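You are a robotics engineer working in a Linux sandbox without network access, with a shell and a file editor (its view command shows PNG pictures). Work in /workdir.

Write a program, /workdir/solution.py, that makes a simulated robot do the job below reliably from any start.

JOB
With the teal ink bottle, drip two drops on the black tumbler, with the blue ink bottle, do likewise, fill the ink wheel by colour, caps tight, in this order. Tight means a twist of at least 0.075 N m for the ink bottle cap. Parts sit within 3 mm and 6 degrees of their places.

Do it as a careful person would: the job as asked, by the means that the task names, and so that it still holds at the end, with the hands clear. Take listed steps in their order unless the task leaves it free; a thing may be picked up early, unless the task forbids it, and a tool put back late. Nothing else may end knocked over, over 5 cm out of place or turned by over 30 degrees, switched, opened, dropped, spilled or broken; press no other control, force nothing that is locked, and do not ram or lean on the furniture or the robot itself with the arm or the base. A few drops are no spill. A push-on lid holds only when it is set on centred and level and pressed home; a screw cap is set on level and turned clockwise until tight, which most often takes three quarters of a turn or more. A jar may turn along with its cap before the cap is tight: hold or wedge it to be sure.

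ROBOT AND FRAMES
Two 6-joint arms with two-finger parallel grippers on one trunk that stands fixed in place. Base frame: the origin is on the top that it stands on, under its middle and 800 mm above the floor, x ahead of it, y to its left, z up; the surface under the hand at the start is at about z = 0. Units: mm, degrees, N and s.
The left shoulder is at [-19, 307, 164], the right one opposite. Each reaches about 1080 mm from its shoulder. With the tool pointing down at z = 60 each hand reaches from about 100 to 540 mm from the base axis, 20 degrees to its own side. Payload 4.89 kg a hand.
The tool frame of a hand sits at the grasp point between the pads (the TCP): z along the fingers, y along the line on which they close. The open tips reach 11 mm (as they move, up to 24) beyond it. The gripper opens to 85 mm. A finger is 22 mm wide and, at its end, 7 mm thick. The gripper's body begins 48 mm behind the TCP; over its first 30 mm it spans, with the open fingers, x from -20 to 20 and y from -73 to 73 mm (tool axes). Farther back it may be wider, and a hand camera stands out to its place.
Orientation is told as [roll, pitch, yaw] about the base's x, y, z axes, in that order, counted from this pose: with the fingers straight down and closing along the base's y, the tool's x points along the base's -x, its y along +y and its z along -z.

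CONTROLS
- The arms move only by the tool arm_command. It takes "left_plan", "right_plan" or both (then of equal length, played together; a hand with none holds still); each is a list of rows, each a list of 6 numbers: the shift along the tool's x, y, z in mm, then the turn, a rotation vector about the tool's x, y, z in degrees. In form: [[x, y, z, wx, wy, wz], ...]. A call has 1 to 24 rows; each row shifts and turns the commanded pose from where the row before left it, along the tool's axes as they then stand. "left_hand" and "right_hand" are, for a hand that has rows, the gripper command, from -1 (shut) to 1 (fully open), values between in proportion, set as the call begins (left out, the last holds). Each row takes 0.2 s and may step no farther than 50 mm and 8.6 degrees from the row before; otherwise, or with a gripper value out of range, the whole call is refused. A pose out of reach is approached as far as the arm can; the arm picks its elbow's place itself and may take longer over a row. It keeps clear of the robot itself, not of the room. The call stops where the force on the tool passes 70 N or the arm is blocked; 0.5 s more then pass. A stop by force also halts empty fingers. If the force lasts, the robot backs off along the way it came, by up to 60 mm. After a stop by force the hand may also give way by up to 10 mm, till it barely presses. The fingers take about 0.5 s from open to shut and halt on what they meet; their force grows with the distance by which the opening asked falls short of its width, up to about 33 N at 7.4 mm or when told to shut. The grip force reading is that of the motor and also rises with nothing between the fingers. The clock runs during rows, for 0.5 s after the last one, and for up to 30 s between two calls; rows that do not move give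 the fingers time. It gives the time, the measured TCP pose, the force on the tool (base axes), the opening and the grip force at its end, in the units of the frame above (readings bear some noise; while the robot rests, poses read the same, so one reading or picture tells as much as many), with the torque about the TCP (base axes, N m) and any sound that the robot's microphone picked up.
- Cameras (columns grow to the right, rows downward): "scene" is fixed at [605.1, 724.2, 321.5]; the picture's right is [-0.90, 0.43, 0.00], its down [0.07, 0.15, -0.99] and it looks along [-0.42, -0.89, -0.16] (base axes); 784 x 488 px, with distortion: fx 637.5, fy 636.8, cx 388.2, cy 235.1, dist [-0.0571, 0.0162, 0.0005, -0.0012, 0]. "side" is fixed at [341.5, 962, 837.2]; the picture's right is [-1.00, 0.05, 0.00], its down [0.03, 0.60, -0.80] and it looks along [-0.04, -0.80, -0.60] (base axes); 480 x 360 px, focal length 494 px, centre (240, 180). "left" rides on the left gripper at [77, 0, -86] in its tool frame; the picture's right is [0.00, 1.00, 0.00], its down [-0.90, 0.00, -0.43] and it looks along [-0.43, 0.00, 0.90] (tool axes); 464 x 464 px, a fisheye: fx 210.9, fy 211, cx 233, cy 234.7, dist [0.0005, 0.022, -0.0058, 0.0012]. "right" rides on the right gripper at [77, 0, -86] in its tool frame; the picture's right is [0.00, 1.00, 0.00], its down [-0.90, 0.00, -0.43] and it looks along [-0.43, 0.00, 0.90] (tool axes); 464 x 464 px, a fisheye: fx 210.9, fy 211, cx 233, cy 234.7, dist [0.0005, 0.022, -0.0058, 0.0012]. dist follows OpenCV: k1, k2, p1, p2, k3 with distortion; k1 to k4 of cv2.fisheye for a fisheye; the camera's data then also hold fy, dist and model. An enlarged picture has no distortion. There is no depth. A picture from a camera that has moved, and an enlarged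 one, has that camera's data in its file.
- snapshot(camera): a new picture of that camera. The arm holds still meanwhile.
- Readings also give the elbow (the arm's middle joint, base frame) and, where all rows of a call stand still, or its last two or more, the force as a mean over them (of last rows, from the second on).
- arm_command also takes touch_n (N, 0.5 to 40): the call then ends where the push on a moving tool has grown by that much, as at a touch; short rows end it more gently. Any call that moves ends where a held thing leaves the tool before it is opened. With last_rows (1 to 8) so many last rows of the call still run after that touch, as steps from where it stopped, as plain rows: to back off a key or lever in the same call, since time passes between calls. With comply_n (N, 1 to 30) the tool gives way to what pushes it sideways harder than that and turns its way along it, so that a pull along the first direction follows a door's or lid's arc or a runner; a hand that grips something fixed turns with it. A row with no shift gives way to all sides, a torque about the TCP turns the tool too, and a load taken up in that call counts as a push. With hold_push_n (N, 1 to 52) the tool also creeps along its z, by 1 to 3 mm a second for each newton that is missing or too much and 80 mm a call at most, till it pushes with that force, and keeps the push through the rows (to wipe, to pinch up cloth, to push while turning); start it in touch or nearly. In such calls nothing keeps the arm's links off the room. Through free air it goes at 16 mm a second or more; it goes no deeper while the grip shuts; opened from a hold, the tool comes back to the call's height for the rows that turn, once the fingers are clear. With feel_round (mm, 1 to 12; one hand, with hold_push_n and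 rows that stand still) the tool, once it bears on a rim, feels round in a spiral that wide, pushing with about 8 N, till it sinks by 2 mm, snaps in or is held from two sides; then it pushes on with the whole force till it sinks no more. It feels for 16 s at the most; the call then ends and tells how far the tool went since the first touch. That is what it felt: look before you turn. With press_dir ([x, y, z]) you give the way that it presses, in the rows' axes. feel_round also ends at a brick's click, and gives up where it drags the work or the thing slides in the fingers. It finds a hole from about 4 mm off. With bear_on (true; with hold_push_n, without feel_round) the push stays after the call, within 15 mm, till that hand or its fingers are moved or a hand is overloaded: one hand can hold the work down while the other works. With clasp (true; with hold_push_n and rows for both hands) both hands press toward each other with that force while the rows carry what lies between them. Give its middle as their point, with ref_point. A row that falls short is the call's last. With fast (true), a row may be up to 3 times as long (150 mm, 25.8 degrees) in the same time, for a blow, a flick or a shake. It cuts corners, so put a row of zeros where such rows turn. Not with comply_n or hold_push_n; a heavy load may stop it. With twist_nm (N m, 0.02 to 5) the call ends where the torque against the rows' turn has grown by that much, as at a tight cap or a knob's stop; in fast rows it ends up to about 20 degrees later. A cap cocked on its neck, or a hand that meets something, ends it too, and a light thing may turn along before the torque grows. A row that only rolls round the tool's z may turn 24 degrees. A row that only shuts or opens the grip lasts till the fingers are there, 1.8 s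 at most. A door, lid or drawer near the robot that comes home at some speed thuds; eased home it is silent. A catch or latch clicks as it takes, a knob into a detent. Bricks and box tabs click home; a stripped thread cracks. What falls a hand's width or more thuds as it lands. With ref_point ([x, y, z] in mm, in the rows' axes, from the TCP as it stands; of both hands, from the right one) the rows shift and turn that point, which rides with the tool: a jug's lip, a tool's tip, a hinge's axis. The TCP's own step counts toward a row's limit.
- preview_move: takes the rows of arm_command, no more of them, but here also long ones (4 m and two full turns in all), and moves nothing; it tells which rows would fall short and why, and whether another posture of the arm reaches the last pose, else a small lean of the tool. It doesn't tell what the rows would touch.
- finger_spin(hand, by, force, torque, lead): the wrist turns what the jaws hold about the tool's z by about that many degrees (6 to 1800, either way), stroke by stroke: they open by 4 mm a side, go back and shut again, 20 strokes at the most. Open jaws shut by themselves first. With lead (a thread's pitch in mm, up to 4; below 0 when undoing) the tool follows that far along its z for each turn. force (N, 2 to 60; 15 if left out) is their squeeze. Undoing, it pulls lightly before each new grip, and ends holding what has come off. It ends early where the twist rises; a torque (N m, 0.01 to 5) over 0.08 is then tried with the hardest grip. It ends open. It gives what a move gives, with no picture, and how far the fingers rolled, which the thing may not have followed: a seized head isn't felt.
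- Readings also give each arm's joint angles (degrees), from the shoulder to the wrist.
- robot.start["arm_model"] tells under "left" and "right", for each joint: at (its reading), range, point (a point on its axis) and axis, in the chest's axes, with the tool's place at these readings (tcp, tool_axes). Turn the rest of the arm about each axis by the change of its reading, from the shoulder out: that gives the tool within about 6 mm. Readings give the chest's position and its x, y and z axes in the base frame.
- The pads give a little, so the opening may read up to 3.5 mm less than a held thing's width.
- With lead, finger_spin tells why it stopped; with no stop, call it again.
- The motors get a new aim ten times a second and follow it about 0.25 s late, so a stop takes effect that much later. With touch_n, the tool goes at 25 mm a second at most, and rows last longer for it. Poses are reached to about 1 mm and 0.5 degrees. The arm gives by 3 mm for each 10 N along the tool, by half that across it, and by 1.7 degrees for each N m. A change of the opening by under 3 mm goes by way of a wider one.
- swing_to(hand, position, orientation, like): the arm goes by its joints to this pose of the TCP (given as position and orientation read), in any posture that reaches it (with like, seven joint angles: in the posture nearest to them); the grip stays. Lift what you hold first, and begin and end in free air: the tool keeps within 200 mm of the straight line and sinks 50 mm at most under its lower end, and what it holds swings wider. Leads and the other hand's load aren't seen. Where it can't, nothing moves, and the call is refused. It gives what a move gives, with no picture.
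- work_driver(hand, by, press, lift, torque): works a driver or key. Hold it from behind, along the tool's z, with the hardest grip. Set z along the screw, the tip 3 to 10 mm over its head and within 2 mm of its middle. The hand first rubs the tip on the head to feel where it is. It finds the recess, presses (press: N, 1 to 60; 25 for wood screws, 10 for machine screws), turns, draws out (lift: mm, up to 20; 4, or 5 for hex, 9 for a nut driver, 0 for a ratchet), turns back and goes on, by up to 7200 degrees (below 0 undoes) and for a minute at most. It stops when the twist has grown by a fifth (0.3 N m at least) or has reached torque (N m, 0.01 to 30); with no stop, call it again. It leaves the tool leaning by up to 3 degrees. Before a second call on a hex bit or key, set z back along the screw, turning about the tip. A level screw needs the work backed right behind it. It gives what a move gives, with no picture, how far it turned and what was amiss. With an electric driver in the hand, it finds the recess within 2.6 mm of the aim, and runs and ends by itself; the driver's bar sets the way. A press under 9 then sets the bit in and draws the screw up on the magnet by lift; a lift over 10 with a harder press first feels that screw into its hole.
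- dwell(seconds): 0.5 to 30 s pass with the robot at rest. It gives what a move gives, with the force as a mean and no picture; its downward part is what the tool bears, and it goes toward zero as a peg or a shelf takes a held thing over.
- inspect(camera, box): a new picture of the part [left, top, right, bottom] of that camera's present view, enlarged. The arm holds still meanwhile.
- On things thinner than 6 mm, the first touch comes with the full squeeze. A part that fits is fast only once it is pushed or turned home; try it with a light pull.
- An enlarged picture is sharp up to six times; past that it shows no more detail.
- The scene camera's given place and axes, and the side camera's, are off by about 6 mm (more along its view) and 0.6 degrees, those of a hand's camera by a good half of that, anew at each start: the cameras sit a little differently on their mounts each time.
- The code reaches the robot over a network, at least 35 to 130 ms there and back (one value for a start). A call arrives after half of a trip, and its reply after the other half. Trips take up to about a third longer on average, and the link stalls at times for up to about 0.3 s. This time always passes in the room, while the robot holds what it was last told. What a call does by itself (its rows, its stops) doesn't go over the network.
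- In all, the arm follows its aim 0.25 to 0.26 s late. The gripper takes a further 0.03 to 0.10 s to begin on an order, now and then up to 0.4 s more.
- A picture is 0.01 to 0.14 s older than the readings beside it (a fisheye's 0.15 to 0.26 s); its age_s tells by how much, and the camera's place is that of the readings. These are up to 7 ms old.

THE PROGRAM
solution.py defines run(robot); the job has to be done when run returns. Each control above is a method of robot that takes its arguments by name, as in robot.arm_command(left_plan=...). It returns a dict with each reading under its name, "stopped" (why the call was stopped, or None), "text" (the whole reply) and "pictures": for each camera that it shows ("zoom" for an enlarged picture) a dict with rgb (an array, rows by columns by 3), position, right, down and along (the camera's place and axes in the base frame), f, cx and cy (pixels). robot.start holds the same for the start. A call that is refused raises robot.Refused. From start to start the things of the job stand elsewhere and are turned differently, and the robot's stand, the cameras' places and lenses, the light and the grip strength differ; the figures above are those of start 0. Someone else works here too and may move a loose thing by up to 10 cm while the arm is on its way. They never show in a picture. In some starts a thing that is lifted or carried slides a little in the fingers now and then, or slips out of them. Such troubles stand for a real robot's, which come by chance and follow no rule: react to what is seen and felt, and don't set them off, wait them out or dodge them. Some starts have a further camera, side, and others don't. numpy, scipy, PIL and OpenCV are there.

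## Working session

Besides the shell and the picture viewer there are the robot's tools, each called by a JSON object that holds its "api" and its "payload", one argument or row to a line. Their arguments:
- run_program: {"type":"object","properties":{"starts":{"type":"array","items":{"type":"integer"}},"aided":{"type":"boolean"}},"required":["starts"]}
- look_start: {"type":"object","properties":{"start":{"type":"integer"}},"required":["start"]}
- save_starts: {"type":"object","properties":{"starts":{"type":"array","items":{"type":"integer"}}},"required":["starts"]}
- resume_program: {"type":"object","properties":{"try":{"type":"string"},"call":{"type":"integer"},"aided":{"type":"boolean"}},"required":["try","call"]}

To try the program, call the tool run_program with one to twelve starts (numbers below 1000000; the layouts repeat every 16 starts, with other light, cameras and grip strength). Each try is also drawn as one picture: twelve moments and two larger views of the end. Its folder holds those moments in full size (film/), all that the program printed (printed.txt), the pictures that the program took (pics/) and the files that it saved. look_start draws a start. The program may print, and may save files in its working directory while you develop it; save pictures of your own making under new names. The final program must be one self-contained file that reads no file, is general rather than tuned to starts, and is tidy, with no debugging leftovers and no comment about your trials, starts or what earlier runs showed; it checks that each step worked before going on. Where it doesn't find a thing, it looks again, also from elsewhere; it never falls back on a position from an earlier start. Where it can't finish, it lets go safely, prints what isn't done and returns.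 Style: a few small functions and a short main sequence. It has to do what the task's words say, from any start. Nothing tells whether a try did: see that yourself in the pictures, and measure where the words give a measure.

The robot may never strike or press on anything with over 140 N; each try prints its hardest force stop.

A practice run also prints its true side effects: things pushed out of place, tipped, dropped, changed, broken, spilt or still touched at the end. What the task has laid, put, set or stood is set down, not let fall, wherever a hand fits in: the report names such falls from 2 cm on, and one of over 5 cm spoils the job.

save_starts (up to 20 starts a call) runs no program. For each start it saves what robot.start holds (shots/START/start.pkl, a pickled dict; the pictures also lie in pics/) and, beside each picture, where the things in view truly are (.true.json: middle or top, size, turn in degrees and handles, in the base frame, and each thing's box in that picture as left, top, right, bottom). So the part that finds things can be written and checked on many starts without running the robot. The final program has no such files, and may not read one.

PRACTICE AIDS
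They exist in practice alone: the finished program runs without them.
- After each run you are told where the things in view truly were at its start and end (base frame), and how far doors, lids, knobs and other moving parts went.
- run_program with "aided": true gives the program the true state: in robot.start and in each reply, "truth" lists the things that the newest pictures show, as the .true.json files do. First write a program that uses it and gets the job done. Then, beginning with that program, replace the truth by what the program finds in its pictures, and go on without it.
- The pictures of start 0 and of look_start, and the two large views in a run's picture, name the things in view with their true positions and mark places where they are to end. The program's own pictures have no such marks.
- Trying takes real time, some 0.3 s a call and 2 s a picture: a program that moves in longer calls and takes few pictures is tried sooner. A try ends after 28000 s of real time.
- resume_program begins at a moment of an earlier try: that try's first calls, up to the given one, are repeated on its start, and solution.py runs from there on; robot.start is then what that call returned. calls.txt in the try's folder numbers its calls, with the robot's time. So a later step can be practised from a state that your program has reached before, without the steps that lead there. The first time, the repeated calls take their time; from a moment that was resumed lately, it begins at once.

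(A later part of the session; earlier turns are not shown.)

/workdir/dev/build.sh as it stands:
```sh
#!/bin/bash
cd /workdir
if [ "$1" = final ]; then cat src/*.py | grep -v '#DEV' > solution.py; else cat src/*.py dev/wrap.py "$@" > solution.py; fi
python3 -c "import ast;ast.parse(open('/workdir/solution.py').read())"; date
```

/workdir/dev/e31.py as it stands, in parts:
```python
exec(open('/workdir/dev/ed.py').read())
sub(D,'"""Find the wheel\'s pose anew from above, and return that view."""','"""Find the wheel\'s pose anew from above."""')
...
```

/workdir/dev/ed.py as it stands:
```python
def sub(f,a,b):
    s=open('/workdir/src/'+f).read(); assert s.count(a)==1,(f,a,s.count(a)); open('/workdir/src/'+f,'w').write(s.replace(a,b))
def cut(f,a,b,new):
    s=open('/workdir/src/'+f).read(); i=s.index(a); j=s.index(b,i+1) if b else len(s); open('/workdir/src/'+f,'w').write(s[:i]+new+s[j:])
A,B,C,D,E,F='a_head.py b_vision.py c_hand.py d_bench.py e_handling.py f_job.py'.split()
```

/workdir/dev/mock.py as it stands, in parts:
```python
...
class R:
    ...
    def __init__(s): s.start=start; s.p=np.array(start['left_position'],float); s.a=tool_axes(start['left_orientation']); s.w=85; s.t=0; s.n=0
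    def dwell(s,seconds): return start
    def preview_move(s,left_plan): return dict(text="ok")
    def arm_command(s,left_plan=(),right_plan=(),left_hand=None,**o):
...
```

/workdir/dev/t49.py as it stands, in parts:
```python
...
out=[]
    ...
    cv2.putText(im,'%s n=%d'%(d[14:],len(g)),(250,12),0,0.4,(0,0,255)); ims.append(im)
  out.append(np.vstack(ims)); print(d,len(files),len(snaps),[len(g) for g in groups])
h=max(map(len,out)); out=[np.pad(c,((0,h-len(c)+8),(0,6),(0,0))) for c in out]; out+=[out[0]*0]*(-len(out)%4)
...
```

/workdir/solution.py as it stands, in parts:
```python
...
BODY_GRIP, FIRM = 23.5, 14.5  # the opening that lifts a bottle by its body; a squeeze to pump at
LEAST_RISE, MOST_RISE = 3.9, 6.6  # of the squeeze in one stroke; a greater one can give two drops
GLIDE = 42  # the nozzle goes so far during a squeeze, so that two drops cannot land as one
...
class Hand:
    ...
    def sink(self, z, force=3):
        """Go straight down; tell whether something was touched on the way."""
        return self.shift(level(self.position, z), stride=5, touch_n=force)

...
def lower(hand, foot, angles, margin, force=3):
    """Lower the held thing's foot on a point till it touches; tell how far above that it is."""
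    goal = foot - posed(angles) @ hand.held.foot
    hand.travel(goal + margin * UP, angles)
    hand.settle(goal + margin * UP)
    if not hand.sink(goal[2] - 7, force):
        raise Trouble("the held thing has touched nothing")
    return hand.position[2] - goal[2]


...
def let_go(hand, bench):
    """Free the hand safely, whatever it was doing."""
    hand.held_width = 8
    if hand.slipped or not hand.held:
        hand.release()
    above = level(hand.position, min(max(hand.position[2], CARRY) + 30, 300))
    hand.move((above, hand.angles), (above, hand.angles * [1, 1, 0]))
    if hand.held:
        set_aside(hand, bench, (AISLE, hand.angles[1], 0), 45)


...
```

View /workdir/view/a.png

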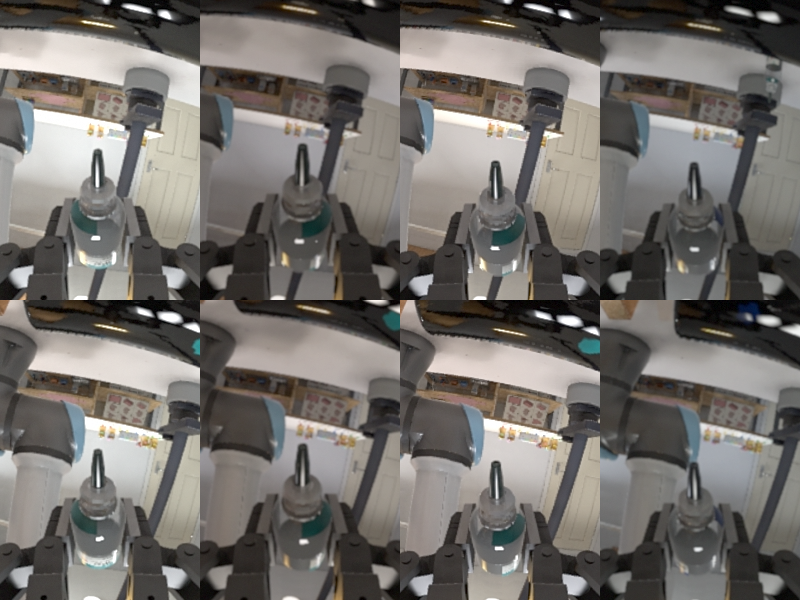

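```bash
cd /workdir && f(){ sed -E 's/ M [-0-9.]*//; s/ q7 [-0-9.]*//; s/arm_c plan=//; s/STOP stopped in row/STOP/' | cut -c1-150; }; for s in 201 107; do grep -A11 "^TROUBLE" runs/068_start$s/log.txt | f; done; cat > /tmp/e.py <<'EOF'
exec(open('/workdir/dev/ed.py').read())
sub(A,'LEAST_RISE, MOST_RISE = 3.9, 6.6','LEAST_RISE, MOST_RISE = 3.1, 6.8')
sub(E,'hand.sink(goal[2] - 7, force)','hand.sink(goal[2] - 16, force)')
sub(E,'    hand.held_width = 8\n','    hand.reading, hand.held_width = hand.robot.dwell(seconds=1), 8  # it may only have slid\n')
EOF
python3 /tmp/e.py; python3 - <<'EOF'
s=open('/workdir/dev/mock.py').read()
s=s.replace("def dwell(s,seconds): return start","def dwell(s,seconds): return dict(start,**s.arm_command())")
open('/workdir/dev/mock.py','w').write(s)
s=open('/workdir/dev/t49.py').read()
s=s.replace("  out.append(np.vstack(ims))","  if not ims: continue\n  out.append(np.vstack(ims))")
open('/workdir/dev/t49.py','w').write(s)
EOF
dev/build.sh && timeout 300 python3 dev/mock.py 2>&1 | cut -c1-100 | grep -v "Trouble: force"; dev/build.sh final; awk 'length>100' solution.py; python3 dev/unused.py; grep -n "log(\|Spy" solution.py; python3 dev/t49.py '068_*' >/dev/null
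```

```text
TROUBLE a thing has slipped in the fingers
  #132 1 hand=33.9 t 199.2 [130.7  15.   54.8] [  0.1  70.2 -19.8] F [0.  0.7 0.9] w 33.6 g 0.1  
  #133 8 t 201.4 [129.6  12.  219.6] [  0.1  70.2 -19.8] F [ 0.1 -0.8 -0.1] w 33.6 g 0.1  
TROUBLE the held thing has touched nothing
  #111 9 t 173.7 [130.7  13.9 219.3] [ -0.3  69.7 -20.3] F [ 0.2  0.6 -1.2] w 27.9 g 15.6  
  #112 6 t 175.6 [129.9  13.6  77.2] [ -0.3  70.2 -20.4] F [ 0.   0.3 -0.2] w 27.9 g 16.2  
  #113 2 t 176.5 [131.3  14.1  77.4] [ -0.3  70.3 -20.4] F [-0.9  0.4  0.3] w 27.9 g 15.6  
  #114 12 touch_n=3 t 179.5 [132.  15.  25.] [ -0.3  70.3 -20.4] F [ 0.4  0.1 -0.2] w 27.9 g 15.9  
  #115 9 t 181.8 [130.4  16.  221. ] [  0.7  69.9 -19.5] F [-0.2 -0.2  0.3] w 27.9 g 15.9  
  #116 6 t 183.7 [130.7  11.3  76.8] [ -0.3  70.2 -20.4] F [0.2 0.8 0.1] w 27.9 g 15.9  
  #117 2 t 184.6 [130.6  14.1  77.5] [ -0.3  70.3 -20.4] F [ 0.6 -0.5 -0.3] w 27.9 g 15.6  
  #118 12 touch_n=3 t 187.7 [132.2  14.   25.1] [ -0.2  70.3 -20.3] F [-0.4 -0.6  0.5] w 27.9 g 15.5 STOP 12 (left hand): the force on the tool change
  #119 1 hand=43.9 t 188.7 [132.2  14.   25. ] [ -0.2  70.3 -20.4] F [ 0.3 -1.  -0.1] w 43.3 g 0.0  
  #120 6 t 190.4 [132.4  15.1 134.2] [ -0.2  70.3 -20.3] F [-0.1 -0.6 -0.1] w 43.3 g 0.0  
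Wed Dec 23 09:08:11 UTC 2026
Done.
647.3999999999996 318
Done.
660.1999999999995 325
Not done: tightening the red cap, tightening the orange cap, tightening the yellow cap, tightening t
473.2000000000005 239
Not done: tightening the pink cap, tightening the white cap
676.3999999999996 333
Done.
697.5999999999997 347
Not done: tightening the red cap, tightening the orange cap, tightening the yellow cap, tightening t
413.4000000000005 217
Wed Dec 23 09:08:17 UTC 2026
unused def run
unused def __init__
unused def __init__
unused def __init__
109 functions; longest [(18, 'identify'), (18, 'tighten'), (19, 'fit_mount'), (19, 'set_cap'), (22, 'survey')]
282:    drawn = edges(np.log(np.float32(sketch)), 0.8)
373:    return edges(np.log(chroma + 0.17), 0.05 + 0.05 * step, 1.2)
```

View /workdir/view/a.png

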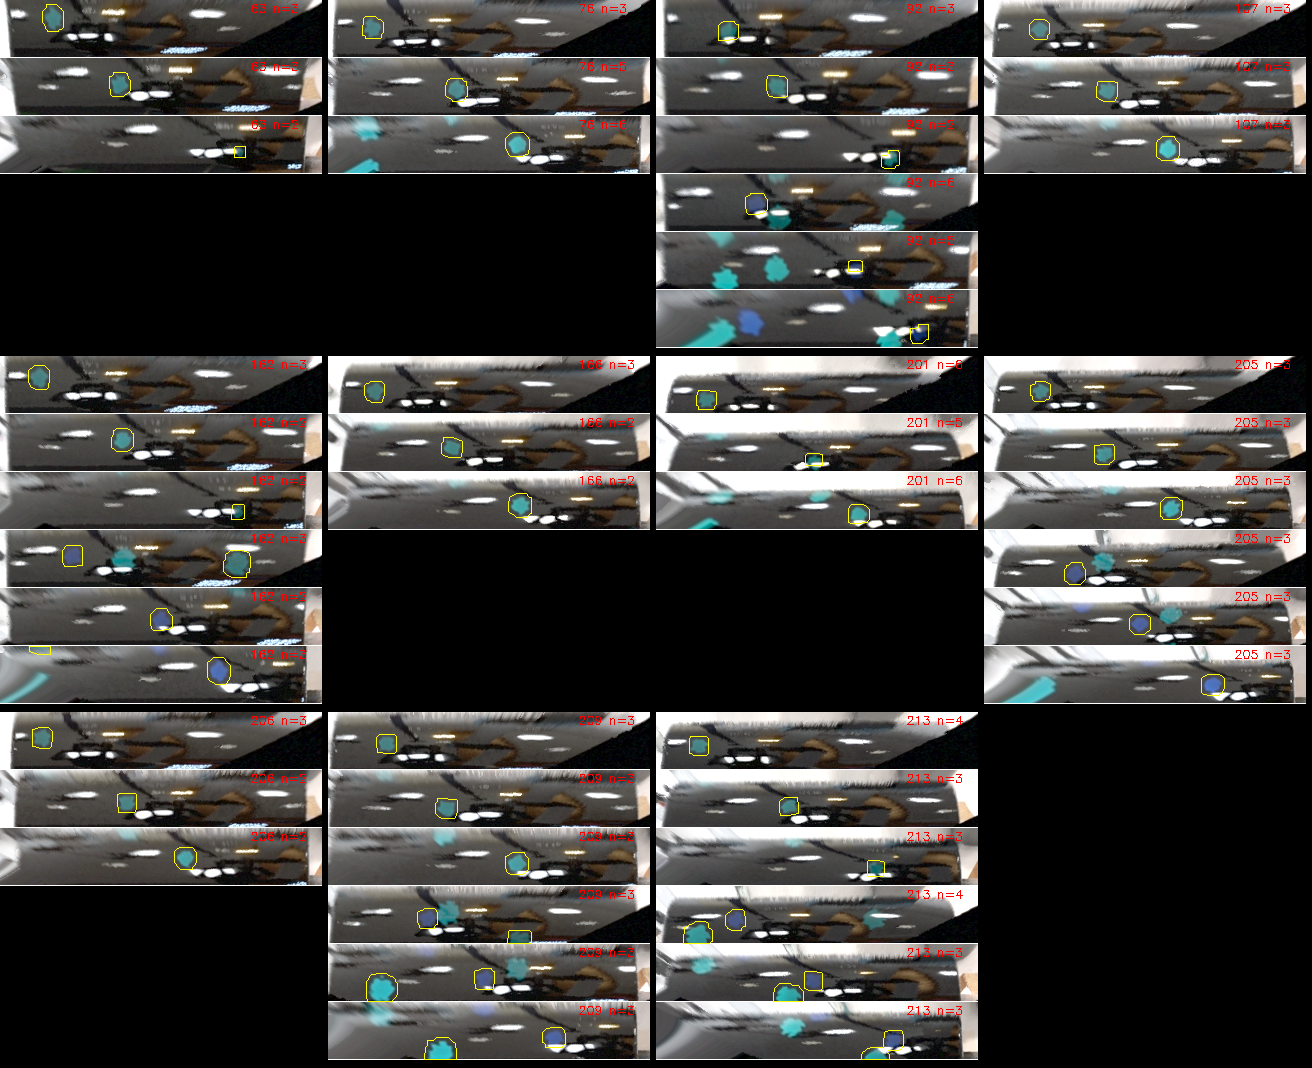

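```bash
cd /workdir && cp solution.py dev/final_069.py && rm -rf src_069 && cp -r src src_069
```

```text
(no output)
```

{"api": "run_program", "payload": {
  "starts": [211,212,300,301,302,303,304,305,306,307,308,309]
}}

```text
start 211: the program ran to its end; ended at 711 s after 445 calls; force stops 0; side effects: none; picture: runs/069_start211/film.png
truly, at the start (base frame, mm): teal ink bottle middle [211.0, -201.0, 43.0], turned -71.0 degrees; black tumbler middle [350.0, 135.0, 96.0], turned 0.0 degrees; blue ink bottle middle [229.0, -267.0, 43.0], turned 103.0 degrees; red ink bottle middle [285.0, -148.0, 43.0], turned -112.0 degrees; orange ink bottle middle [380.0, -323.0, 43.0], turned -82.0 degrees; yellow ink bottle middle [302.0, -270.0, 43.0], turned -87.0 degrees; green ink bottle middle [256.0, -327.0, 43.0], turned -86.0 degrees; purple ink bottle middle [201.0, -318.0, 43.0], turned -85.0 degrees; pink ink bottle middle [186.0, -387.0, 43.0], turned -52.0 degrees; white ink bottle middle [183.0, -105.0, 43.0], turned -110.0 degrees; ink bottle cap middle [162.0, -175.0, 17.0], turned -90.0 degrees; ink bottle cap middle [162.0, -243.0, 17.0], turned -93.0 degrees; lid middle [535.0, -180.0, 83.0], turned -65.0 degrees; dial middle [550.0, -120.0, 48.0], turned to 0.0 degrees (shut 0.0, open 355.0); ink bottle cap middle [299.0, -397.0, 73.0], turned -106.0 degrees; glitter jar middle [535.0, -180.0, 43.0], turned -65.0 degrees
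truly, at the end (base frame, mm): teal ink bottle middle [471.0, -221.0, 55.0], turned -163.0 degrees; black tumbler middle [350.0, 134.0, 96.0], turned 180.0 degrees; blue ink bottle middle [446.0, -251.0, 55.0], turned 120.0 degrees; red ink bottle middle [374.0, -165.0, 55.0], turned -89.0 degrees; orange ink bottle middle [408.0, -145.0, 55.0], turned -61.0 degrees; yellow ink bottle middle [446.0, -152.0, 55.0], turned -90.0 degrees; green ink bottle middle [471.0, -182.0, 55.0], turned -136.0 degrees; purple ink bottle middle [408.0, -257.0, 55.0], turned -90.0 degrees; pink ink bottle middle [374.0, -238.0, 55.0], turned 61.0 degrees; white ink bottle middle [361.0, -201.0, 55.0], turned -104.0 degrees; ink bottle cap middle [446.0, -251.0, 85.0], turned 125.0 degrees; ink bottle cap middle [471.0, -221.0, 85.0], turned 34.0 degrees; ink bottle cap middle [361.0, -201.0, 85.0], turned -104.0 degrees; ink bottle cap middle [374.0, -238.0, 85.0], turned 61.0 degrees; ink bottle cap middle [374.0, -165.0, 85.0], turned -89.0 degrees; ink bottle cap middle [408.0, -257.0, 85.0], turned -90.0 degrees
truly, parts that move: dial turns from 0 (shut) to 355 (open) degrees: 0 at the start, 0 to 0 on the way, 0 at the end; drive socket turns from 0 (shut) to 360 (open) degrees: 628.7 at the start, 628.7 to 4421.8 on the way, 4421.8 at the end
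Done.

start 212: the program ran to its end; ended at 745 s after 458 calls; force stops 0; side effects: none; picture: runs/069_start212/film.png
truly, at the start (base frame, mm): teal ink bottle middle [234.0, -192.0, 43.0], turned 78.0 degrees; black tumbler middle [350.0, 135.0, 96.0], turned 0.0 degrees; blue ink bottle middle [216.0, -271.0, 43.0], turned 101.0 degrees; red ink bottle middle [283.0, -180.0, 43.0], turned -91.0 degrees; orange ink bottle middle [274.0, -247.0, 43.0], turned -70.0 degrees; yellow ink bottle middle [280.0, -330.0, 43.0], turned -169.0 degrees; green ink bottle middle [336.0, -333.0, 43.0], turned 28.0 degrees; purple ink bottle middle [162.0, -320.0, 43.0], turned -80.0 degrees; pink ink bottle middle [213.0, -410.0, 43.0], turned 53.0 degrees; white ink bottle middle [215.0, -142.0, 43.0], turned -111.0 degrees; ink bottle cap middle [162.0, -175.0, 17.0], turned -90.0 degrees; ink bottle cap middle [163.0, -250.0, 17.0], turned -96.0 degrees; ink bottle cap middle [162.0, -320.0, 73.0], turned -80.0 degrees; ink bottle cap middle [280.0, -330.0, 73.0], turned -169.0 degrees; ink bottle cap middle [213.0, -410.0, 73.0], turned 53.0 degrees; ink bottle cap middle [274.0, -247.0, 73.0], turned -70.0 degrees
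truly, at the end (base frame, mm): teal ink bottle middle [469.0, -221.0, 55.0], turned -15.0 degrees; black tumbler middle [350.0, 134.0, 96.0], turned 0.0 degrees; blue ink bottle middle [444.0, -251.0, 55.0], turned 135.0 degrees; red ink bottle middle [373.0, -164.0, 55.0], turned -65.0 degrees; orange ink bottle middle [407.0, -145.0, 55.0], turned -71.0 degrees; yellow ink bottle middle [445.0, -152.0, 55.0], turned -167.0 degrees; green ink bottle middle [470.0, -182.0, 55.0], turned -1.0 degrees; purple ink bottle middle [406.0, -257.0, 55.0], turned 47.0 degrees; pink ink bottle middle [372.0, -238.0, 55.0], turned 136.0 degrees; white ink bottle middle [359.0, -201.0, 55.0], turned -108.0 degrees; ink bottle cap middle [469.0, -221.0, 85.0], turned 55.0 degrees; ink bottle cap middle [444.0, -251.0, 85.0], turned 120.0 degrees; ink bottle cap middle [359.0, -201.0, 85.0], turned -108.0 degrees; ink bottle cap middle [372.0, -238.0, 85.0], turned 136.0 degrees; ink bottle cap middle [373.0, -164.0, 85.0], turned -65.0 degrees; ink bottle cap middle [406.0, -257.0, 85.0], turned 47.0 degrees
truly, parts that move: drive socket turns from 0 (shut) to 360 (open) degrees: 330.5 at the start, 330.5 to 4362.2 on the way, 4362.2 at the end; turner switch turns from -12 (shut) to 12 (open) degrees: 12 at the start, 12 to 12 on the way, 12 at the end
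Done.

start 300: the program ran to its end; ended at 681 s after 412 calls; force stops 0; side effects: none; picture: runs/069_start300/film.png
truly, at the start (base frame, mm): teal ink bottle middle [215.0, -200.0, 43.0], turned -72.0 degrees; black tumbler middle [350.0, 135.0, 96.0], turned 0.0 degrees; blue ink bottle middle [206.0, -254.0, 43.0], turned -70.0 degrees; red ink bottle middle [297.0, -142.0, 43.0], turned -142.0 degrees; orange ink bottle middle [274.0, -198.0, 43.0], turned -85.0 degrees; yellow ink bottle middle [345.0, -324.0, 43.0], turned -14.0 degrees; green ink bottle middle [290.0, -264.0, 43.0], turned -96.0 degrees; purple ink bottle middle [207.0, -316.0, 43.0], turned -89.0 degrees; pink ink bottle middle [238.0, -409.0, 13.0], turned -93.0 degrees; white ink bottle middle [232.0, -142.0, 43.0], turned -84.0 degrees; ink bottle cap middle [167.0, -173.0, 17.0], turned -91.0 degrees; ink bottle cap middle [157.0, -229.0, 17.0], turned -90.0 degrees; white tumbler middle [675.0, -439.0, 285.0], turned -90.0 degrees; pink foam arm middle [675.0, -435.0, 175.0], turned -90.0 degrees; alcohol spray bottle trigger middle [649.0, -550.0, 180.0], turned to -0.0 degrees (shut 0.0, open 20.0); heat gun switch middle [368.0, -563.0, 49.0], slid to 0.0 (shut 0.0, open 16.0)
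truly, at the end (base frame, mm): teal ink bottle middle [471.0, -221.0, 55.0], turned -168.0 degrees; black tumbler middle [350.0, 134.0, 96.0], turned 180.0 degrees; blue ink bottle middle [446.0, -251.0, 55.0], turned -40.0 degrees; red ink bottle middle [374.0, -164.0, 55.0], turned -149.0 degrees; orange ink bottle middle [408.0, -145.0, 55.0], turned -92.0 degrees; yellow ink bottle middle [446.0, -152.0, 55.0], turned -90.0 degrees; green ink bottle middle [471.0, -182.0, 55.0], turned -89.0 degrees; purple ink bottle middle [408.0, -256.0, 55.0], turned -116.0 degrees; pink ink bottle middle [374.0, -237.0, 55.0], turned 7.0 degrees; white ink bottle middle [361.0, -201.0, 55.0], turned -50.0 degrees; ink bottle cap middle [446.0, -251.0, 85.0], turned 142.0 degrees; ink bottle cap middle [471.0, -221.0, 85.0], turned 37.0 degrees; ink bottle cap middle [361.0, -201.0, 85.0], turned -50.0 degrees; ink bottle cap middle [374.0, -237.0, 85.0], turned 7.0 degrees; ink bottle cap middle [374.0, -164.0, 85.0], turned -149.0 degrees; ink bottle cap middle [408.0, -256.0, 85.0], turned -116.0 degrees
truly, parts that move: alcohol spray bottle trigger turns from 0 (shut) to 20 (open) degrees: -0 at the start, -0 to -0 on the way, -0 at the end; heat gun switch slides from 0 (shut) to 16 (open) mm: 0 at the start, 0 to 0 on the way, 0 at the end; drive socket turns from 0 (shut) to 360 (open) degrees: 365 at the start, 365 to 3823.4 on the way, 3823.4 at the end; turner switch turns from -12 (shut) to 12 (open) degrees: 12 at the start, 12 to 12 on the way, 12 at the end
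Done.

start 301: the program ran to its end; ended at 698 s after 411 calls; force stops 0; side effects: none; picture: runs/069_start301/film.png
truly, at the start (base frame, mm): teal ink bottle middle [208.0, -203.0, 43.0], turned -69.0 degrees; black tumbler middle [350.0, 135.0, 96.0], turned 0.0 degrees; blue ink bottle middle [245.0, -273.0, 43.0], turned 71.0 degrees; red ink bottle middle [285.0, -165.0, 43.0], turned 113.0 degrees; orange ink bottle middle [264.0, -219.0, 43.0], turned -79.0 degrees; yellow ink bottle middle [294.0, -274.0, 43.0], turned -92.0 degrees; green ink bottle middle [422.0, -329.0, 43.0], turned 163.0 degrees; purple ink bottle middle [217.0, -331.0, 43.0], turned -67.0 degrees; pink ink bottle middle [176.0, -394.0, 43.0], turned 95.0 degrees; white ink bottle middle [194.0, -87.0, 43.0], turned -57.0 degrees; ink bottle cap middle [158.0, -179.0, 17.0], turned -87.0 degrees; ink bottle cap middle [162.0, -233.0, 17.0], turned -90.0 degrees; ink bottle cap middle [299.0, -397.0, 73.0], turned -106.0 degrees; lid middle [535.0, -180.0, 83.0], turned -65.0 degrees; dial middle [550.0, -120.0, 48.0], turned to 0.0 degrees (shut 0.0, open 355.0); heat gun switch middle [368.0, -563.0, 49.0], slid to 0.0 (shut 0.0, open 16.0)
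truly, at the end (base frame, mm): teal ink bottle middle [471.0, -221.0, 55.0], turned -156.0 degrees; black tumbler middle [350.0, 134.0, 96.0], turned 0.0 degrees; blue ink bottle middle [446.0, -251.0, 55.0], turned 117.0 degrees; red ink bottle middle [374.0, -165.0, 55.0], turned 149.0 degrees; orange ink bottle middle [408.0, -145.0, 55.0], turned -82.0 degrees; yellow ink bottle middle [446.0, -152.0, 55.0], turned -109.0 degrees; green ink bottle middle [471.0, -182.0, 55.0], turned 90.0 degrees; purple ink bottle middle [408.0, -257.0, 55.0], turned -40.0 degrees; pink ink bottle middle [374.0, -238.0, 55.0], turned -151.0 degrees; white ink bottle middle [361.0, -201.0, 55.0], turned -56.0 degrees; ink bottle cap middle [446.0, -251.0, 85.0], turned 141.0 degrees; ink bottle cap middle [471.0, -221.0, 85.0], turned 42.0 degrees; ink bottle cap middle [361.0, -201.0, 85.0], turned -56.0 degrees; ink bottle cap middle [374.0, -238.0, 85.0], turned -151.0 degrees; ink bottle cap middle [374.0, -165.0, 85.0], turned 149.0 degrees; ink bottle cap middle [408.0, -257.0, 85.0], turned -40.0 degrees
truly, parts that move: dial turns from 0 (shut) to 355 (open) degrees: 0 at the start, 0 to 0 on the way, 0 at the end; heat gun switch slides from 0 (shut) to 16 (open) mm: 0 at the start, 0 to 0 on the way, 0 at the end; drive socket turns from 0 (shut) to 360 (open) degrees: 375.2 at the start, 375.2 to 4299.4 on the way, 4299.4 at the end; turner switch turns from -12 (shut) to 12 (open) degrees: 12 at the start, 12 to 12 on the way, 12 at the end
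Done.

start 302: the program ran to its end; ended at 774 s after 441 calls; force stops 0; side effects: none; picture: runs/069_start302/film.png
truly, at the start (base frame, mm): teal ink bottle middle [216.0, -198.0, 43.0], turned -72.0 degrees; black tumbler middle [350.0, 135.0, 96.0], turned 0.0 degrees; blue ink bottle middle [213.0, -272.0, 43.0], turned -67.0 degrees; red ink bottle middle [290.0, -178.0, 43.0], turned -104.0 degrees; orange ink bottle middle [384.0, -341.0, 43.0], turned -95.0 degrees; yellow ink bottle middle [293.0, -271.0, 43.0], turned -122.0 degrees; green ink bottle middle [272.0, -333.0, 43.0], turned 30.0 degrees; purple ink bottle middle [216.0, -327.0, 43.0], turned 5.0 degrees; pink ink bottle middle [221.0, -404.0, 43.0], turned 8.0 degrees; white ink bottle middle [215.0, -146.0, 43.0], turned -102.0 degrees; ink bottle cap middle [167.0, -171.0, 17.0], turned -91.0 degrees; ink bottle cap middle [163.0, -250.0, 17.0], turned -86.0 degrees; lid middle [535.0, -180.0, 83.0], turned -65.0 degrees; white tumbler middle [675.0, -439.0, 285.0], turned -90.0 degrees; dial middle [550.0, -120.0, 48.0], turned to 0.0 degrees (shut 0.0, open 355.0); turner arm middle [350.0, 245.0, 96.0], turned 0.0 degrees
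truly, at the end (base frame, mm): teal ink bottle middle [473.0, -220.0, 55.0], turned -161.0 degrees; black tumbler middle [350.0, 134.0, 96.0], turned -180.0 degrees; blue ink bottle middle [448.0, -250.0, 55.0], turned -40.0 degrees; red ink bottle middle [375.0, -165.0, 55.0], turned -71.0 degrees; orange ink bottle middle [408.0, -145.0, 55.0], turned -38.0 degrees; yellow ink bottle middle [447.0, -151.0, 55.0], turned -122.0 degrees; green ink bottle middle [473.0, -181.0, 55.0], turned -8.0 degrees; purple ink bottle middle [410.0, -257.0, 55.0], turned 9.0 degrees; pink ink bottle middle [376.0, -238.0, 55.0], turned 14.0 degrees; white ink bottle middle [362.0, -202.0, 55.0], turned -97.0 degrees; ink bottle cap middle [448.0, -250.0, 85.0], turned 114.0 degrees; ink bottle cap middle [473.0, -220.0, 85.0], turned 54.0 degrees; ink bottle cap middle [362.0, -202.0, 85.0], turned -97.0 degrees; ink bottle cap middle [375.0, -165.0, 85.0], turned -71.0 degrees; ink bottle cap middle [376.0, -238.0, 85.0], turned 14.0 degrees; ink bottle cap middle [410.0, -257.0, 85.0], turned 9.0 degrees
truly, parts that move: dial turns from 0 (shut) to 355 (open) degrees: 0 at the start, 0 to 0 on the way, 0 at the end; alcohol spray bottle trigger turns from 0 (shut) to 20 (open) degrees: -0 at the start, -0 to -0 on the way, -0 at the end; drive socket turns from 0 (shut) to 360 (open) degrees: 379 at the start, 379 to 8071.4 on the way, 8071.4 at the end
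Trouble: a thing has slipped in the fingers
Done.

start 303: the program ran to its end; ended at 640 s after 387 calls; force stops 0; side effects: none; picture: runs/069_start303/film.png
truly, at the start (base frame, mm): teal ink bottle middle [220.0, -217.0, 43.0], turned 179.0 degrees; black tumbler middle [350.0, 135.0, 96.0], turned 0.0 degrees; blue ink bottle middle [174.0, -297.0, 43.0], turned -103.0 degrees; red ink bottle middle [300.0, -164.0, 43.0], turned -71.0 degrees; orange ink bottle middle [293.0, -225.0, 43.0], turned -48.0 degrees; yellow ink bottle middle [348.0, -321.0, 43.0], turned -98.0 degrees; green ink bottle middle [297.0, -340.0, 43.0], turned -109.0 degrees; purple ink bottle middle [246.0, -305.0, 43.0], turned 79.0 degrees; pink ink bottle middle [221.0, -362.0, 43.0], turned 148.0 degrees; white ink bottle middle [207.0, -160.0, 43.0], turned -71.0 degrees; ink bottle cap middle [162.0, -175.0, 17.0], turned -90.0 degrees; ink bottle cap middle [150.0, -234.0, 17.0], turned -84.0 degrees; ink bottle cap middle [299.0, -397.0, 73.0], turned -106.0 degrees; ink bottle cap middle [348.0, -321.0, 73.0], turned -98.0 degrees; ink bottle cap middle [297.0, -340.0, 73.0], turned -109.0 degrees; white tumbler middle [675.0, -439.0, 285.0], turned -90.0 degrees
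truly, at the end (base frame, mm): teal ink bottle middle [471.0, -221.0, 55.0], turned 80.0 degrees; black tumbler middle [350.0, 134.0, 96.0], turned 0.0 degrees; blue ink bottle middle [446.0, -251.0, 55.0], turned -78.0 degrees; red ink bottle middle [374.0, -164.0, 55.0], turned -33.0 degrees; orange ink bottle middle [408.0, -145.0, 55.0], turned -43.0 degrees; yellow ink bottle middle [446.0, -152.0, 55.0], turned -115.0 degrees; green ink bottle middle [471.0, -182.0, 55.0], turned -176.0 degrees; purple ink bottle middle [407.0, -257.0, 55.0], turned 89.0 degrees; pink ink bottle middle [373.0, -237.0, 55.0], turned 149.0 degrees; white ink bottle middle [360.0, -201.0, 55.0], turned -70.0 degrees; ink bottle cap middle [446.0, -251.0, 85.0], turned 114.0 degrees; ink bottle cap middle [471.0, -221.0, 85.0], turned 56.0 degrees; ink bottle cap middle [360.0, -201.0, 85.0], turned -70.0 degrees; ink bottle cap middle [373.0, -237.0, 85.0], turned 149.0 degrees; ink bottle cap middle [374.0, -164.0, 85.0], turned -33.0 degrees; ink bottle cap middle [407.0, -257.0, 85.0], turned 89.0 degrees
truly, parts that move: drive socket turns from 0 (shut) to 360 (open) degrees: 342.2 at the start, 342.2 to 3619.6 on the way, 3619.6 at the end; dial turns from 0 (shut) to 355 (open) degrees: 0 at the start, 0 to 0 on the way, 0 at the end
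Done.

start 304: the program ran to its end; ended at 693 s after 444 calls; force stops 0; side effects: none; picture: runs/069_start304/film.png
truly, at the start (base frame, mm): teal ink bottle middle [211.0, -151.0, 43.0], turned -71.0 degrees; black tumbler middle [350.0, 185.0, 96.0], turned 0.0 degrees; blue ink bottle middle [211.0, -208.0, 43.0], turned -70.0 degrees; red ink bottle middle [246.0, -96.0, 43.0], turned -132.0 degrees; orange ink bottle middle [275.0, -162.0, 43.0], turned -58.0 degrees; yellow ink bottle middle [385.0, -276.0, 43.0], turned -60.0 degrees; green ink bottle middle [269.0, -225.0, 43.0], turned -76.0 degrees; purple ink bottle middle [206.0, -267.0, 43.0], turned -97.0 degrees; pink ink bottle middle [209.0, -364.0, 43.0], turned -131.0 degrees; white ink bottle middle [179.0, -63.0, 43.0], turned -83.0 degrees; ink bottle cap middle [162.0, -125.0, 17.0], turned -90.0 degrees; ink bottle cap middle [162.0, -183.0, 17.0], turned -90.0 degrees; ink bottle cap middle [299.0, -347.0, 73.0], turned -106.0 degrees; heat gun switch middle [368.0, -513.0, 49.0], slid to 0.0 (shut 0.0, open 16.0); ink bottle cap middle [209.0, -364.0, 73.0], turned -131.0 degrees; lid middle [535.0, -130.0, 83.0], turned -65.0 degrees
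truly, at the end (base frame, mm): teal ink bottle middle [472.0, -171.0, 55.0], turned -165.0 degrees; black tumbler middle [350.0, 184.0, 96.0], turned 0.0 degrees; blue ink bottle middle [447.0, -201.0, 55.0], turned -43.0 degrees; red ink bottle middle [374.0, -116.0, 55.0], turned -91.0 degrees; orange ink bottle middle [409.0, -96.0, 55.0], turned -56.0 degrees; yellow ink bottle middle [447.0, -103.0, 55.0], turned -130.0 degrees; green ink bottle middle [472.0, -132.0, 55.0], turned -66.0 degrees; purple ink bottle middle [409.0, -208.0, 55.0], turned -91.0 degrees; pink ink bottle middle [375.0, -189.0, 55.0], turned -92.0 degrees; white ink bottle middle [361.0, -152.0, 55.0], turned -92.0 degrees; ink bottle cap middle [472.0, -171.0, 85.0], turned 58.0 degrees; ink bottle cap middle [447.0, -201.0, 85.0], turned 141.0 degrees; ink bottle cap middle [361.0, -152.0, 85.0], turned -92.0 degrees; ink bottle cap middle [375.0, -189.0, 85.0], turned -92.0 degrees; ink bottle cap middle [374.0, -116.0, 85.0], turned -91.0 degrees; ink bottle cap middle [409.0, -208.0, 85.0], turned -91.0 degrees
truly, parts that move: heat gun switch slides from 0 (shut) to 16 (open) mm: 0 at the start, 0 to 0 on the way, 0 at the end; dial turns from 0 (shut) to 355 (open) degrees: 0 at the start, 0 to 0 on the way, 0 at the end; drive socket turns from 0 (shut) to 360 (open) degrees: 2600.6 at the start, 2600.6 to 4501.9 on the way, 4501.9 at the end; turner switch turns from -12 (shut) to 12 (open) degrees: 12 at the start, 12 to 12 on the way, 12 at the end
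Done.

start 305: the program ran to its end; ended at 712 s after 412 calls; force stops 0; side effects: none; picture: runs/069_start305/film.png
truly, at the start (base frame, mm): teal ink bottle middle [226.0, -184.0, 43.0], turned -64.0 degrees; black tumbler middle [350.0, 135.0, 96.0], turned 0.0 degrees; blue ink bottle middle [212.0, -242.0, 43.0], turned -76.0 degrees; red ink bottle middle [305.0, -138.0, 43.0], turned 169.0 degrees; orange ink bottle middle [290.0, -211.0, 43.0], turned -80.0 degrees; yellow ink bottle middle [347.0, -312.0, 43.0], turned -107.0 degrees; green ink bottle middle [419.0, -337.0, 43.0], turned -70.0 degrees; purple ink bottle middle [237.0, -315.0, 43.0], turned -82.0 degrees; pink ink bottle middle [163.0, -322.0, 43.0], turned -93.0 degrees; white ink bottle middle [192.0, -119.0, 43.0], turned -79.0 degrees; ink bottle cap middle [174.0, -164.0, 17.0], turned -83.0 degrees; ink bottle cap middle [166.0, -212.0, 17.0], turned -96.0 degrees; ink bottle cap middle [299.0, -397.0, 73.0], turned -106.0 degrees; ink bottle cap middle [347.0, -312.0, 73.0], turned -107.0 degrees; ink bottle cap middle [237.0, -315.0, 73.0], turned -82.0 degrees; ink bottle cap middle [419.0, -337.0, 73.0], turned -70.0 degrees
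truly, at the end (base frame, mm): teal ink bottle middle [470.0, -221.0, 55.0], turned -160.0 degrees; black tumbler middle [350.0, 134.0, 96.0], turned 2.0 degrees; blue ink bottle middle [446.0, -251.0, 55.0], turned -40.0 degrees; red ink bottle middle [374.0, -165.0, 55.0], turned -151.0 degrees; orange ink bottle middle [408.0, -145.0, 55.0], turned -91.0 degrees; yellow ink bottle middle [446.0, -152.0, 55.0], turned -129.0 degrees; green ink bottle middle [471.0, -182.0, 55.0], turned -91.0 degrees; purple ink bottle middle [407.0, -257.0, 55.0], turned -90.0 degrees; pink ink bottle middle [374.0, -238.0, 55.0], turned 30.0 degrees; white ink bottle middle [360.0, -201.0, 55.0], turned -91.0 degrees; ink bottle cap middle [446.0, -251.0, 85.0], turned -38.0 degrees; ink bottle cap middle [470.0, -221.0, 85.0], turned 45.0 degrees; ink bottle cap middle [360.0, -201.0, 85.0], turned -91.0 degrees; ink bottle cap middle [374.0, -238.0, 85.0], turned 30.0 degrees; ink bottle cap middle [374.0, -165.0, 85.0], turned -151.0 degrees; ink bottle cap middle [407.0, -257.0, 85.0], turned -90.0 degrees
truly, parts that move: drive socket turns from 0 (shut) to 360 (open) degrees: 2302.3 at the start, 2302.3 to 8233.1 on the way, 8233.1 at the end; turner switch turns from -12 (shut) to 12 (open) degrees: 12 at the start, 12 to 12 on the way, 12 at the end
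Trouble: stopped in row 7 (left hand): the held thing left the tool; the commanded pose is now the measured one
Done.

start 306: the program ran to its end; ended at 682 s after 439 calls; force stops 0; side effects: none; picture: runs/069_start306/film.png
truly, at the start (base frame, mm): teal ink bottle middle [223.0, -201.0, 43.0], turned -82.0 degrees; black tumbler middle [350.0, 135.0, 96.0], turned 0.0 degrees; blue ink bottle middle [211.0, -258.0, 43.0], turned -70.0 degrees; red ink bottle middle [275.0, -173.0, 43.0], turned 78.0 degrees; orange ink bottle middle [363.0, -347.0, 43.0], turned -89.0 degrees; yellow ink bottle middle [297.0, -229.0, 43.0], turned -81.0 degrees; green ink bottle middle [283.0, -277.0, 43.0], turned -88.0 degrees; purple ink bottle middle [184.0, -313.0, 43.0], turned -62.0 degrees; pink ink bottle middle [234.0, -380.0, 43.0], turned 95.0 degrees; white ink bottle middle [187.0, -99.0, 43.0], turned -85.0 degrees; ink bottle cap middle [180.0, -166.0, 17.0], turned -101.0 degrees; ink bottle cap middle [162.0, -233.0, 17.0], turned -90.0 degrees; ink bottle cap middle [299.0, -397.0, 73.0], turned -106.0 degrees; ink bottle cap middle [234.0, -380.0, 73.0], turned 95.0 degrees; ink bottle cap middle [363.0, -347.0, 73.0], turned -89.0 degrees; ink bottle cap middle [283.0, -277.0, 73.0], turned -88.0 degrees
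truly, at the end (base frame, mm): teal ink bottle middle [471.0, -221.0, 55.0], turned -175.0 degrees; black tumbler middle [350.0, 134.0, 96.0], turned 180.0 degrees; blue ink bottle middle [445.0, -251.0, 55.0], turned -47.0 degrees; red ink bottle middle [373.0, -165.0, 55.0], turned 105.0 degrees; orange ink bottle middle [408.0, -146.0, 55.0], turned -118.0 degrees; yellow ink bottle middle [446.0, -152.0, 55.0], turned -90.0 degrees; green ink bottle middle [471.0, -182.0, 55.0], turned -175.0 degrees; purple ink bottle middle [407.0, -258.0, 55.0], turned -109.0 degrees; pink ink bottle middle [373.0, -238.0, 55.0], turned -159.0 degrees; white ink bottle middle [360.0, -202.0, 55.0], turned -91.0 degrees; ink bottle cap middle [471.0, -221.0, 85.0], turned 53.0 degrees; ink bottle cap middle [445.0, -251.0, 85.0], turned 140.0 degrees; ink bottle cap middle [360.0, -202.0, 85.0], turned -91.0 degrees; ink bottle cap middle [373.0, -165.0, 85.0], turned 105.0 degrees; ink bottle cap middle [373.0, -238.0, 85.0], turned -159.0 degrees; ink bottle cap middle [408.0, -146.0, 85.0], turned -118.0 degrees
truly, parts that move: drive socket turns from 0 (shut) to 360 (open) degrees: 353 at the start, 353 to 4446.1 on the way, 4446.1 at the end; turner switch turns from -12 (shut) to 12 (open) degrees: 12 at the start, 12 to 12 on the way, 12 at the end
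Done.

start 307: the program ran to its end; ended at 656 s after 399 calls; force stops 0; side effects: none; picture: runs/069_start307/film.png
truly, at the start (base frame, mm): teal ink bottle middle [211.0, -201.0, 43.0], turned -71.0 degrees; black tumbler middle [350.0, 135.0, 96.0], turned 0.0 degrees; blue ink bottle middle [229.0, -267.0, 43.0], turned 103.0 degrees; red ink bottle middle [285.0, -148.0, 43.0], turned -112.0 degrees; orange ink bottle middle [380.0, -323.0, 43.0], turned -82.0 degrees; yellow ink bottle middle [302.0, -270.0, 43.0], turned -87.0 degrees; green ink bottle middle [256.0, -327.0, 43.0], turned -86.0 degrees; purple ink bottle middle [201.0, -318.0, 43.0], turned -85.0 degrees; pink ink bottle middle [186.0, -387.0, 43.0], turned -52.0 degrees; white ink bottle middle [183.0, -105.0, 43.0], turned -110.0 degrees; ink bottle cap middle [162.0, -175.0, 17.0], turned -90.0 degrees; ink bottle cap middle [162.0, -243.0, 17.0], turned -93.0 degrees; lid middle [535.0, -180.0, 83.0], turned -65.0 degrees; dial middle [550.0, -120.0, 48.0], turned to 0.0 degrees (shut 0.0, open 355.0); white tumbler middle [675.0, -439.0, 285.0], turned -90.0 degrees; pink foam arm middle [675.0, -435.0, 175.0], turned -90.0 degrees
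truly, at the end (base frame, mm): teal ink bottle middle [471.0, -221.0, 55.0], turned -161.0 degrees; black tumbler middle [350.0, 134.0, 96.0], turned -180.0 degrees; blue ink bottle middle [446.0, -251.0, 55.0], turned 135.0 degrees; red ink bottle middle [374.0, -165.0, 55.0], turned -91.0 degrees; orange ink bottle middle [408.0, -146.0, 55.0], turned -64.0 degrees; yellow ink bottle middle [446.0, -153.0, 55.0], turned -90.0 degrees; green ink bottle middle [471.0, -182.0, 55.0], turned -140.0 degrees; purple ink bottle middle [407.0, -257.0, 55.0], turned -90.0 degrees; pink ink bottle middle [374.0, -238.0, 55.0], turned 61.0 degrees; white ink bottle middle [360.0, -201.0, 55.0], turned -107.0 degrees; ink bottle cap middle [446.0, -251.0, 85.0], turned 117.0 degrees; ink bottle cap middle [471.0, -221.0, 85.0], turned 37.0 degrees; ink bottle cap middle [360.0, -201.0, 85.0], turned -107.0 degrees; ink bottle cap middle [374.0, -238.0, 85.0], turned 61.0 degrees; ink bottle cap middle [374.0, -165.0, 85.0], turned -91.0 degrees; ink bottle cap middle [407.0, -257.0, 85.0], turned -90.0 degrees
truly, parts that move: dial turns from 0 (shut) to 355 (open) degrees: 0 at the start, 0 to 0 on the way, 0 at the end; alcohol spray bottle trigger turns from 0 (shut) to 20 (open) degrees: -0 at the start, -0 to -0 on the way, -0 at the end; drive socket turns from 0 (shut) to 360 (open) degrees: 630.1 at the start, 630.1 to 3642.4 on the way, 3642.4 at the end
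Done.

start 308: the program ran to its end; ended at 751 s after 446 calls; force stops 0; side effects: none; picture: runs/069_start308/film.png
truly, at the start (base frame, mm): teal ink bottle middle [234.0, -192.0, 43.0], turned 78.0 degrees; black tumbler middle [350.0, 135.0, 96.0], turned 0.0 degrees; blue ink bottle middle [216.0, -271.0, 43.0], turned 101.0 degrees; red ink bottle middle [283.0, -180.0, 43.0], turned -91.0 degrees; orange ink bottle middle [274.0, -247.0, 43.0], turned -70.0 degrees; yellow ink bottle middle [280.0, -330.0, 43.0], turned -169.0 degrees; green ink bottle middle [336.0, -333.0, 43.0], turned 28.0 degrees; purple ink bottle middle [162.0, -320.0, 43.0], turned -80.0 degrees; pink ink bottle middle [213.0, -410.0, 43.0], turned 53.0 degrees; white ink bottle middle [215.0, -142.0, 43.0], turned -111.0 degrees; ink bottle cap middle [162.0, -175.0, 17.0], turned -90.0 degrees; ink bottle cap middle [163.0, -250.0, 17.0], turned -96.0 degrees; ink bottle cap middle [280.0, -330.0, 73.0], turned -169.0 degrees; ink bottle cap middle [162.0, -320.0, 73.0], turned -80.0 degrees; ink bottle cap middle [274.0, -247.0, 73.0], turned -70.0 degrees; ink bottle cap middle [213.0, -410.0, 73.0], turned 53.0 degrees
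truly, at the end (base frame, mm): teal ink bottle middle [470.0, -220.0, 55.0], turned -16.0 degrees; black tumbler middle [350.0, 134.0, 96.0], turned -180.0 degrees; blue ink bottle middle [446.0, -250.0, 55.0], turned 138.0 degrees; red ink bottle middle [373.0, -164.0, 55.0], turned -68.0 degrees; orange ink bottle middle [407.0, -145.0, 55.0], turned -74.0 degrees; yellow ink bottle middle [445.0, -152.0, 55.0], turned -158.0 degrees; green ink bottle middle [471.0, -181.0, 55.0], turned 1.0 degrees; purple ink bottle middle [408.0, -257.0, 55.0], turned 50.0 degrees; pink ink bottle middle [374.0, -237.0, 55.0], turned 137.0 degrees; white ink bottle middle [360.0, -201.0, 55.0], turned -104.0 degrees; ink bottle cap middle [470.0, -220.0, 85.0], turned 56.0 degrees; ink bottle cap middle [446.0, -250.0, 85.0], turned 127.0 degrees; ink bottle cap middle [360.0, -201.0, 85.0], turned -104.0 degrees; ink bottle cap middle [373.0, -164.0, 85.0], turned -68.0 degrees; ink bottle cap middle [374.0, -237.0, 85.0], turned 137.0 degrees; ink bottle cap middle [407.0, -145.0, 85.0], turned -74.0 degrees
truly, parts that move: drive socket turns from 0 (shut) to 360 (open) degrees: 340.3 at the start, 340.3 to 4289.2 on the way, 4289.2 at the end
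Done.

start 309: the program ran to its end; ended at 762 s after 467 calls; force stops 0; side effects: none; picture: runs/069_start309/film.png
truly, at the start (base frame, mm): teal ink bottle middle [224.0, -153.0, 43.0], turned -77.0 degrees; black tumbler middle [350.0, 185.0, 96.0], turned 0.0 degrees; blue ink bottle middle [217.0, -203.0, 43.0], turned -77.0 degrees; red ink bottle middle [243.0, -95.0, 43.0], turned -123.0 degrees; orange ink bottle middle [343.0, -280.0, 43.0], turned -33.0 degrees; yellow ink bottle middle [300.0, -185.0, 43.0], turned -94.0 degrees; green ink bottle middle [261.0, -278.0, 43.0], turned 132.0 degrees; purple ink bottle middle [184.0, -272.0, 43.0], turned -109.0 degrees; pink ink bottle middle [205.0, -361.0, 43.0], turned -116.0 degrees; white ink bottle middle [185.0, -60.0, 43.0], turned -57.0 degrees; ink bottle cap middle [178.0, -122.0, 17.0], turned -96.0 degrees; ink bottle cap middle [172.0, -173.0, 17.0], turned -96.0 degrees; lid middle [535.0, -130.0, 83.0], turned -65.0 degrees; ink bottle cap middle [299.0, -347.0, 73.0], turned -106.0 degrees; dial middle [550.0, -70.0, 48.0], turned to 0.0 degrees (shut 0.0, open 355.0); green foam arm middle [675.0, -276.0, 175.0], turned -90.0 degrees
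truly, at the end (base frame, mm): teal ink bottle middle [471.0, -171.0, 55.0], turned -157.0 degrees; black tumbler middle [350.0, 184.0, 96.0], turned 0.0 degrees; blue ink bottle middle [445.0, -201.0, 55.0], turned -34.0 degrees; red ink bottle middle [373.0, -114.0, 55.0], turned -92.0 degrees; orange ink bottle middle [407.0, -95.0, 55.0], turned 23.0 degrees; yellow ink bottle middle [445.0, -102.0, 55.0], turned -90.0 degrees; green ink bottle middle [470.0, -132.0, 55.0], turned 75.0 degrees; purple ink bottle middle [407.0, -208.0, 55.0], turned -105.0 degrees; pink ink bottle middle [373.0, -188.0, 55.0], turned -68.0 degrees; white ink bottle middle [360.0, -151.0, 55.0], turned -57.0 degrees; ink bottle cap middle [445.0, -201.0, 85.0], turned 141.0 degrees; ink bottle cap middle [471.0, -171.0, 85.0], turned 56.0 degrees; ink bottle cap middle [360.0, -151.0, 85.0], turned -57.0 degrees; ink bottle cap middle [373.0, -114.0, 85.0], turned -92.0 degrees; ink bottle cap middle [373.0, -188.0, 85.0], turned -68.0 degrees; ink bottle cap middle [407.0, -95.0, 85.0], turned 23.0 degrees
truly, parts that move: dial turns from 0 (shut) to 355 (open) degrees: 0 at the start, 0 to 0 on the way, 0 at the end; drive socket turns from 0 (shut) to 360 (open) degrees: 2503 at the start, 2503 to 4353.2 on the way, 4353.2 at the end; turner switch turns from -12 (shut) to 12 (open) degrees: 12 at the start, 12 to 12 on the way, 12 at the end
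Done.
```

```bash
cd /workdir; python3 dev/t49.py '069_*'
```

```text
runs/069_start211 19 19 [4, 4, 3, 2]
runs/069_start212 31 31 [3, 2, 10, 10]
runs/069_start300 21 21 [4, 4, 4, 3]
runs/069_start301 18 18 [3, 3, 3, 3]
runs/069_start302 22 22 [3, 2, 3, 2]
runs/069_start303 16 16 [3, 2, 3, 2]
runs/069_start304 26 26 [5, 5, 5, 5]
runs/069_start305 24 24 [3, 3, 3, 3]
runs/069_start306 25 25 [4, 4, 9, 2]
runs/069_start307 18 18 [3, 3, 3, 3]
runs/069_start308 30 30 [6, 5, 7, 6]
runs/069_start309 32 32 [7, 6, 7, 6]
```

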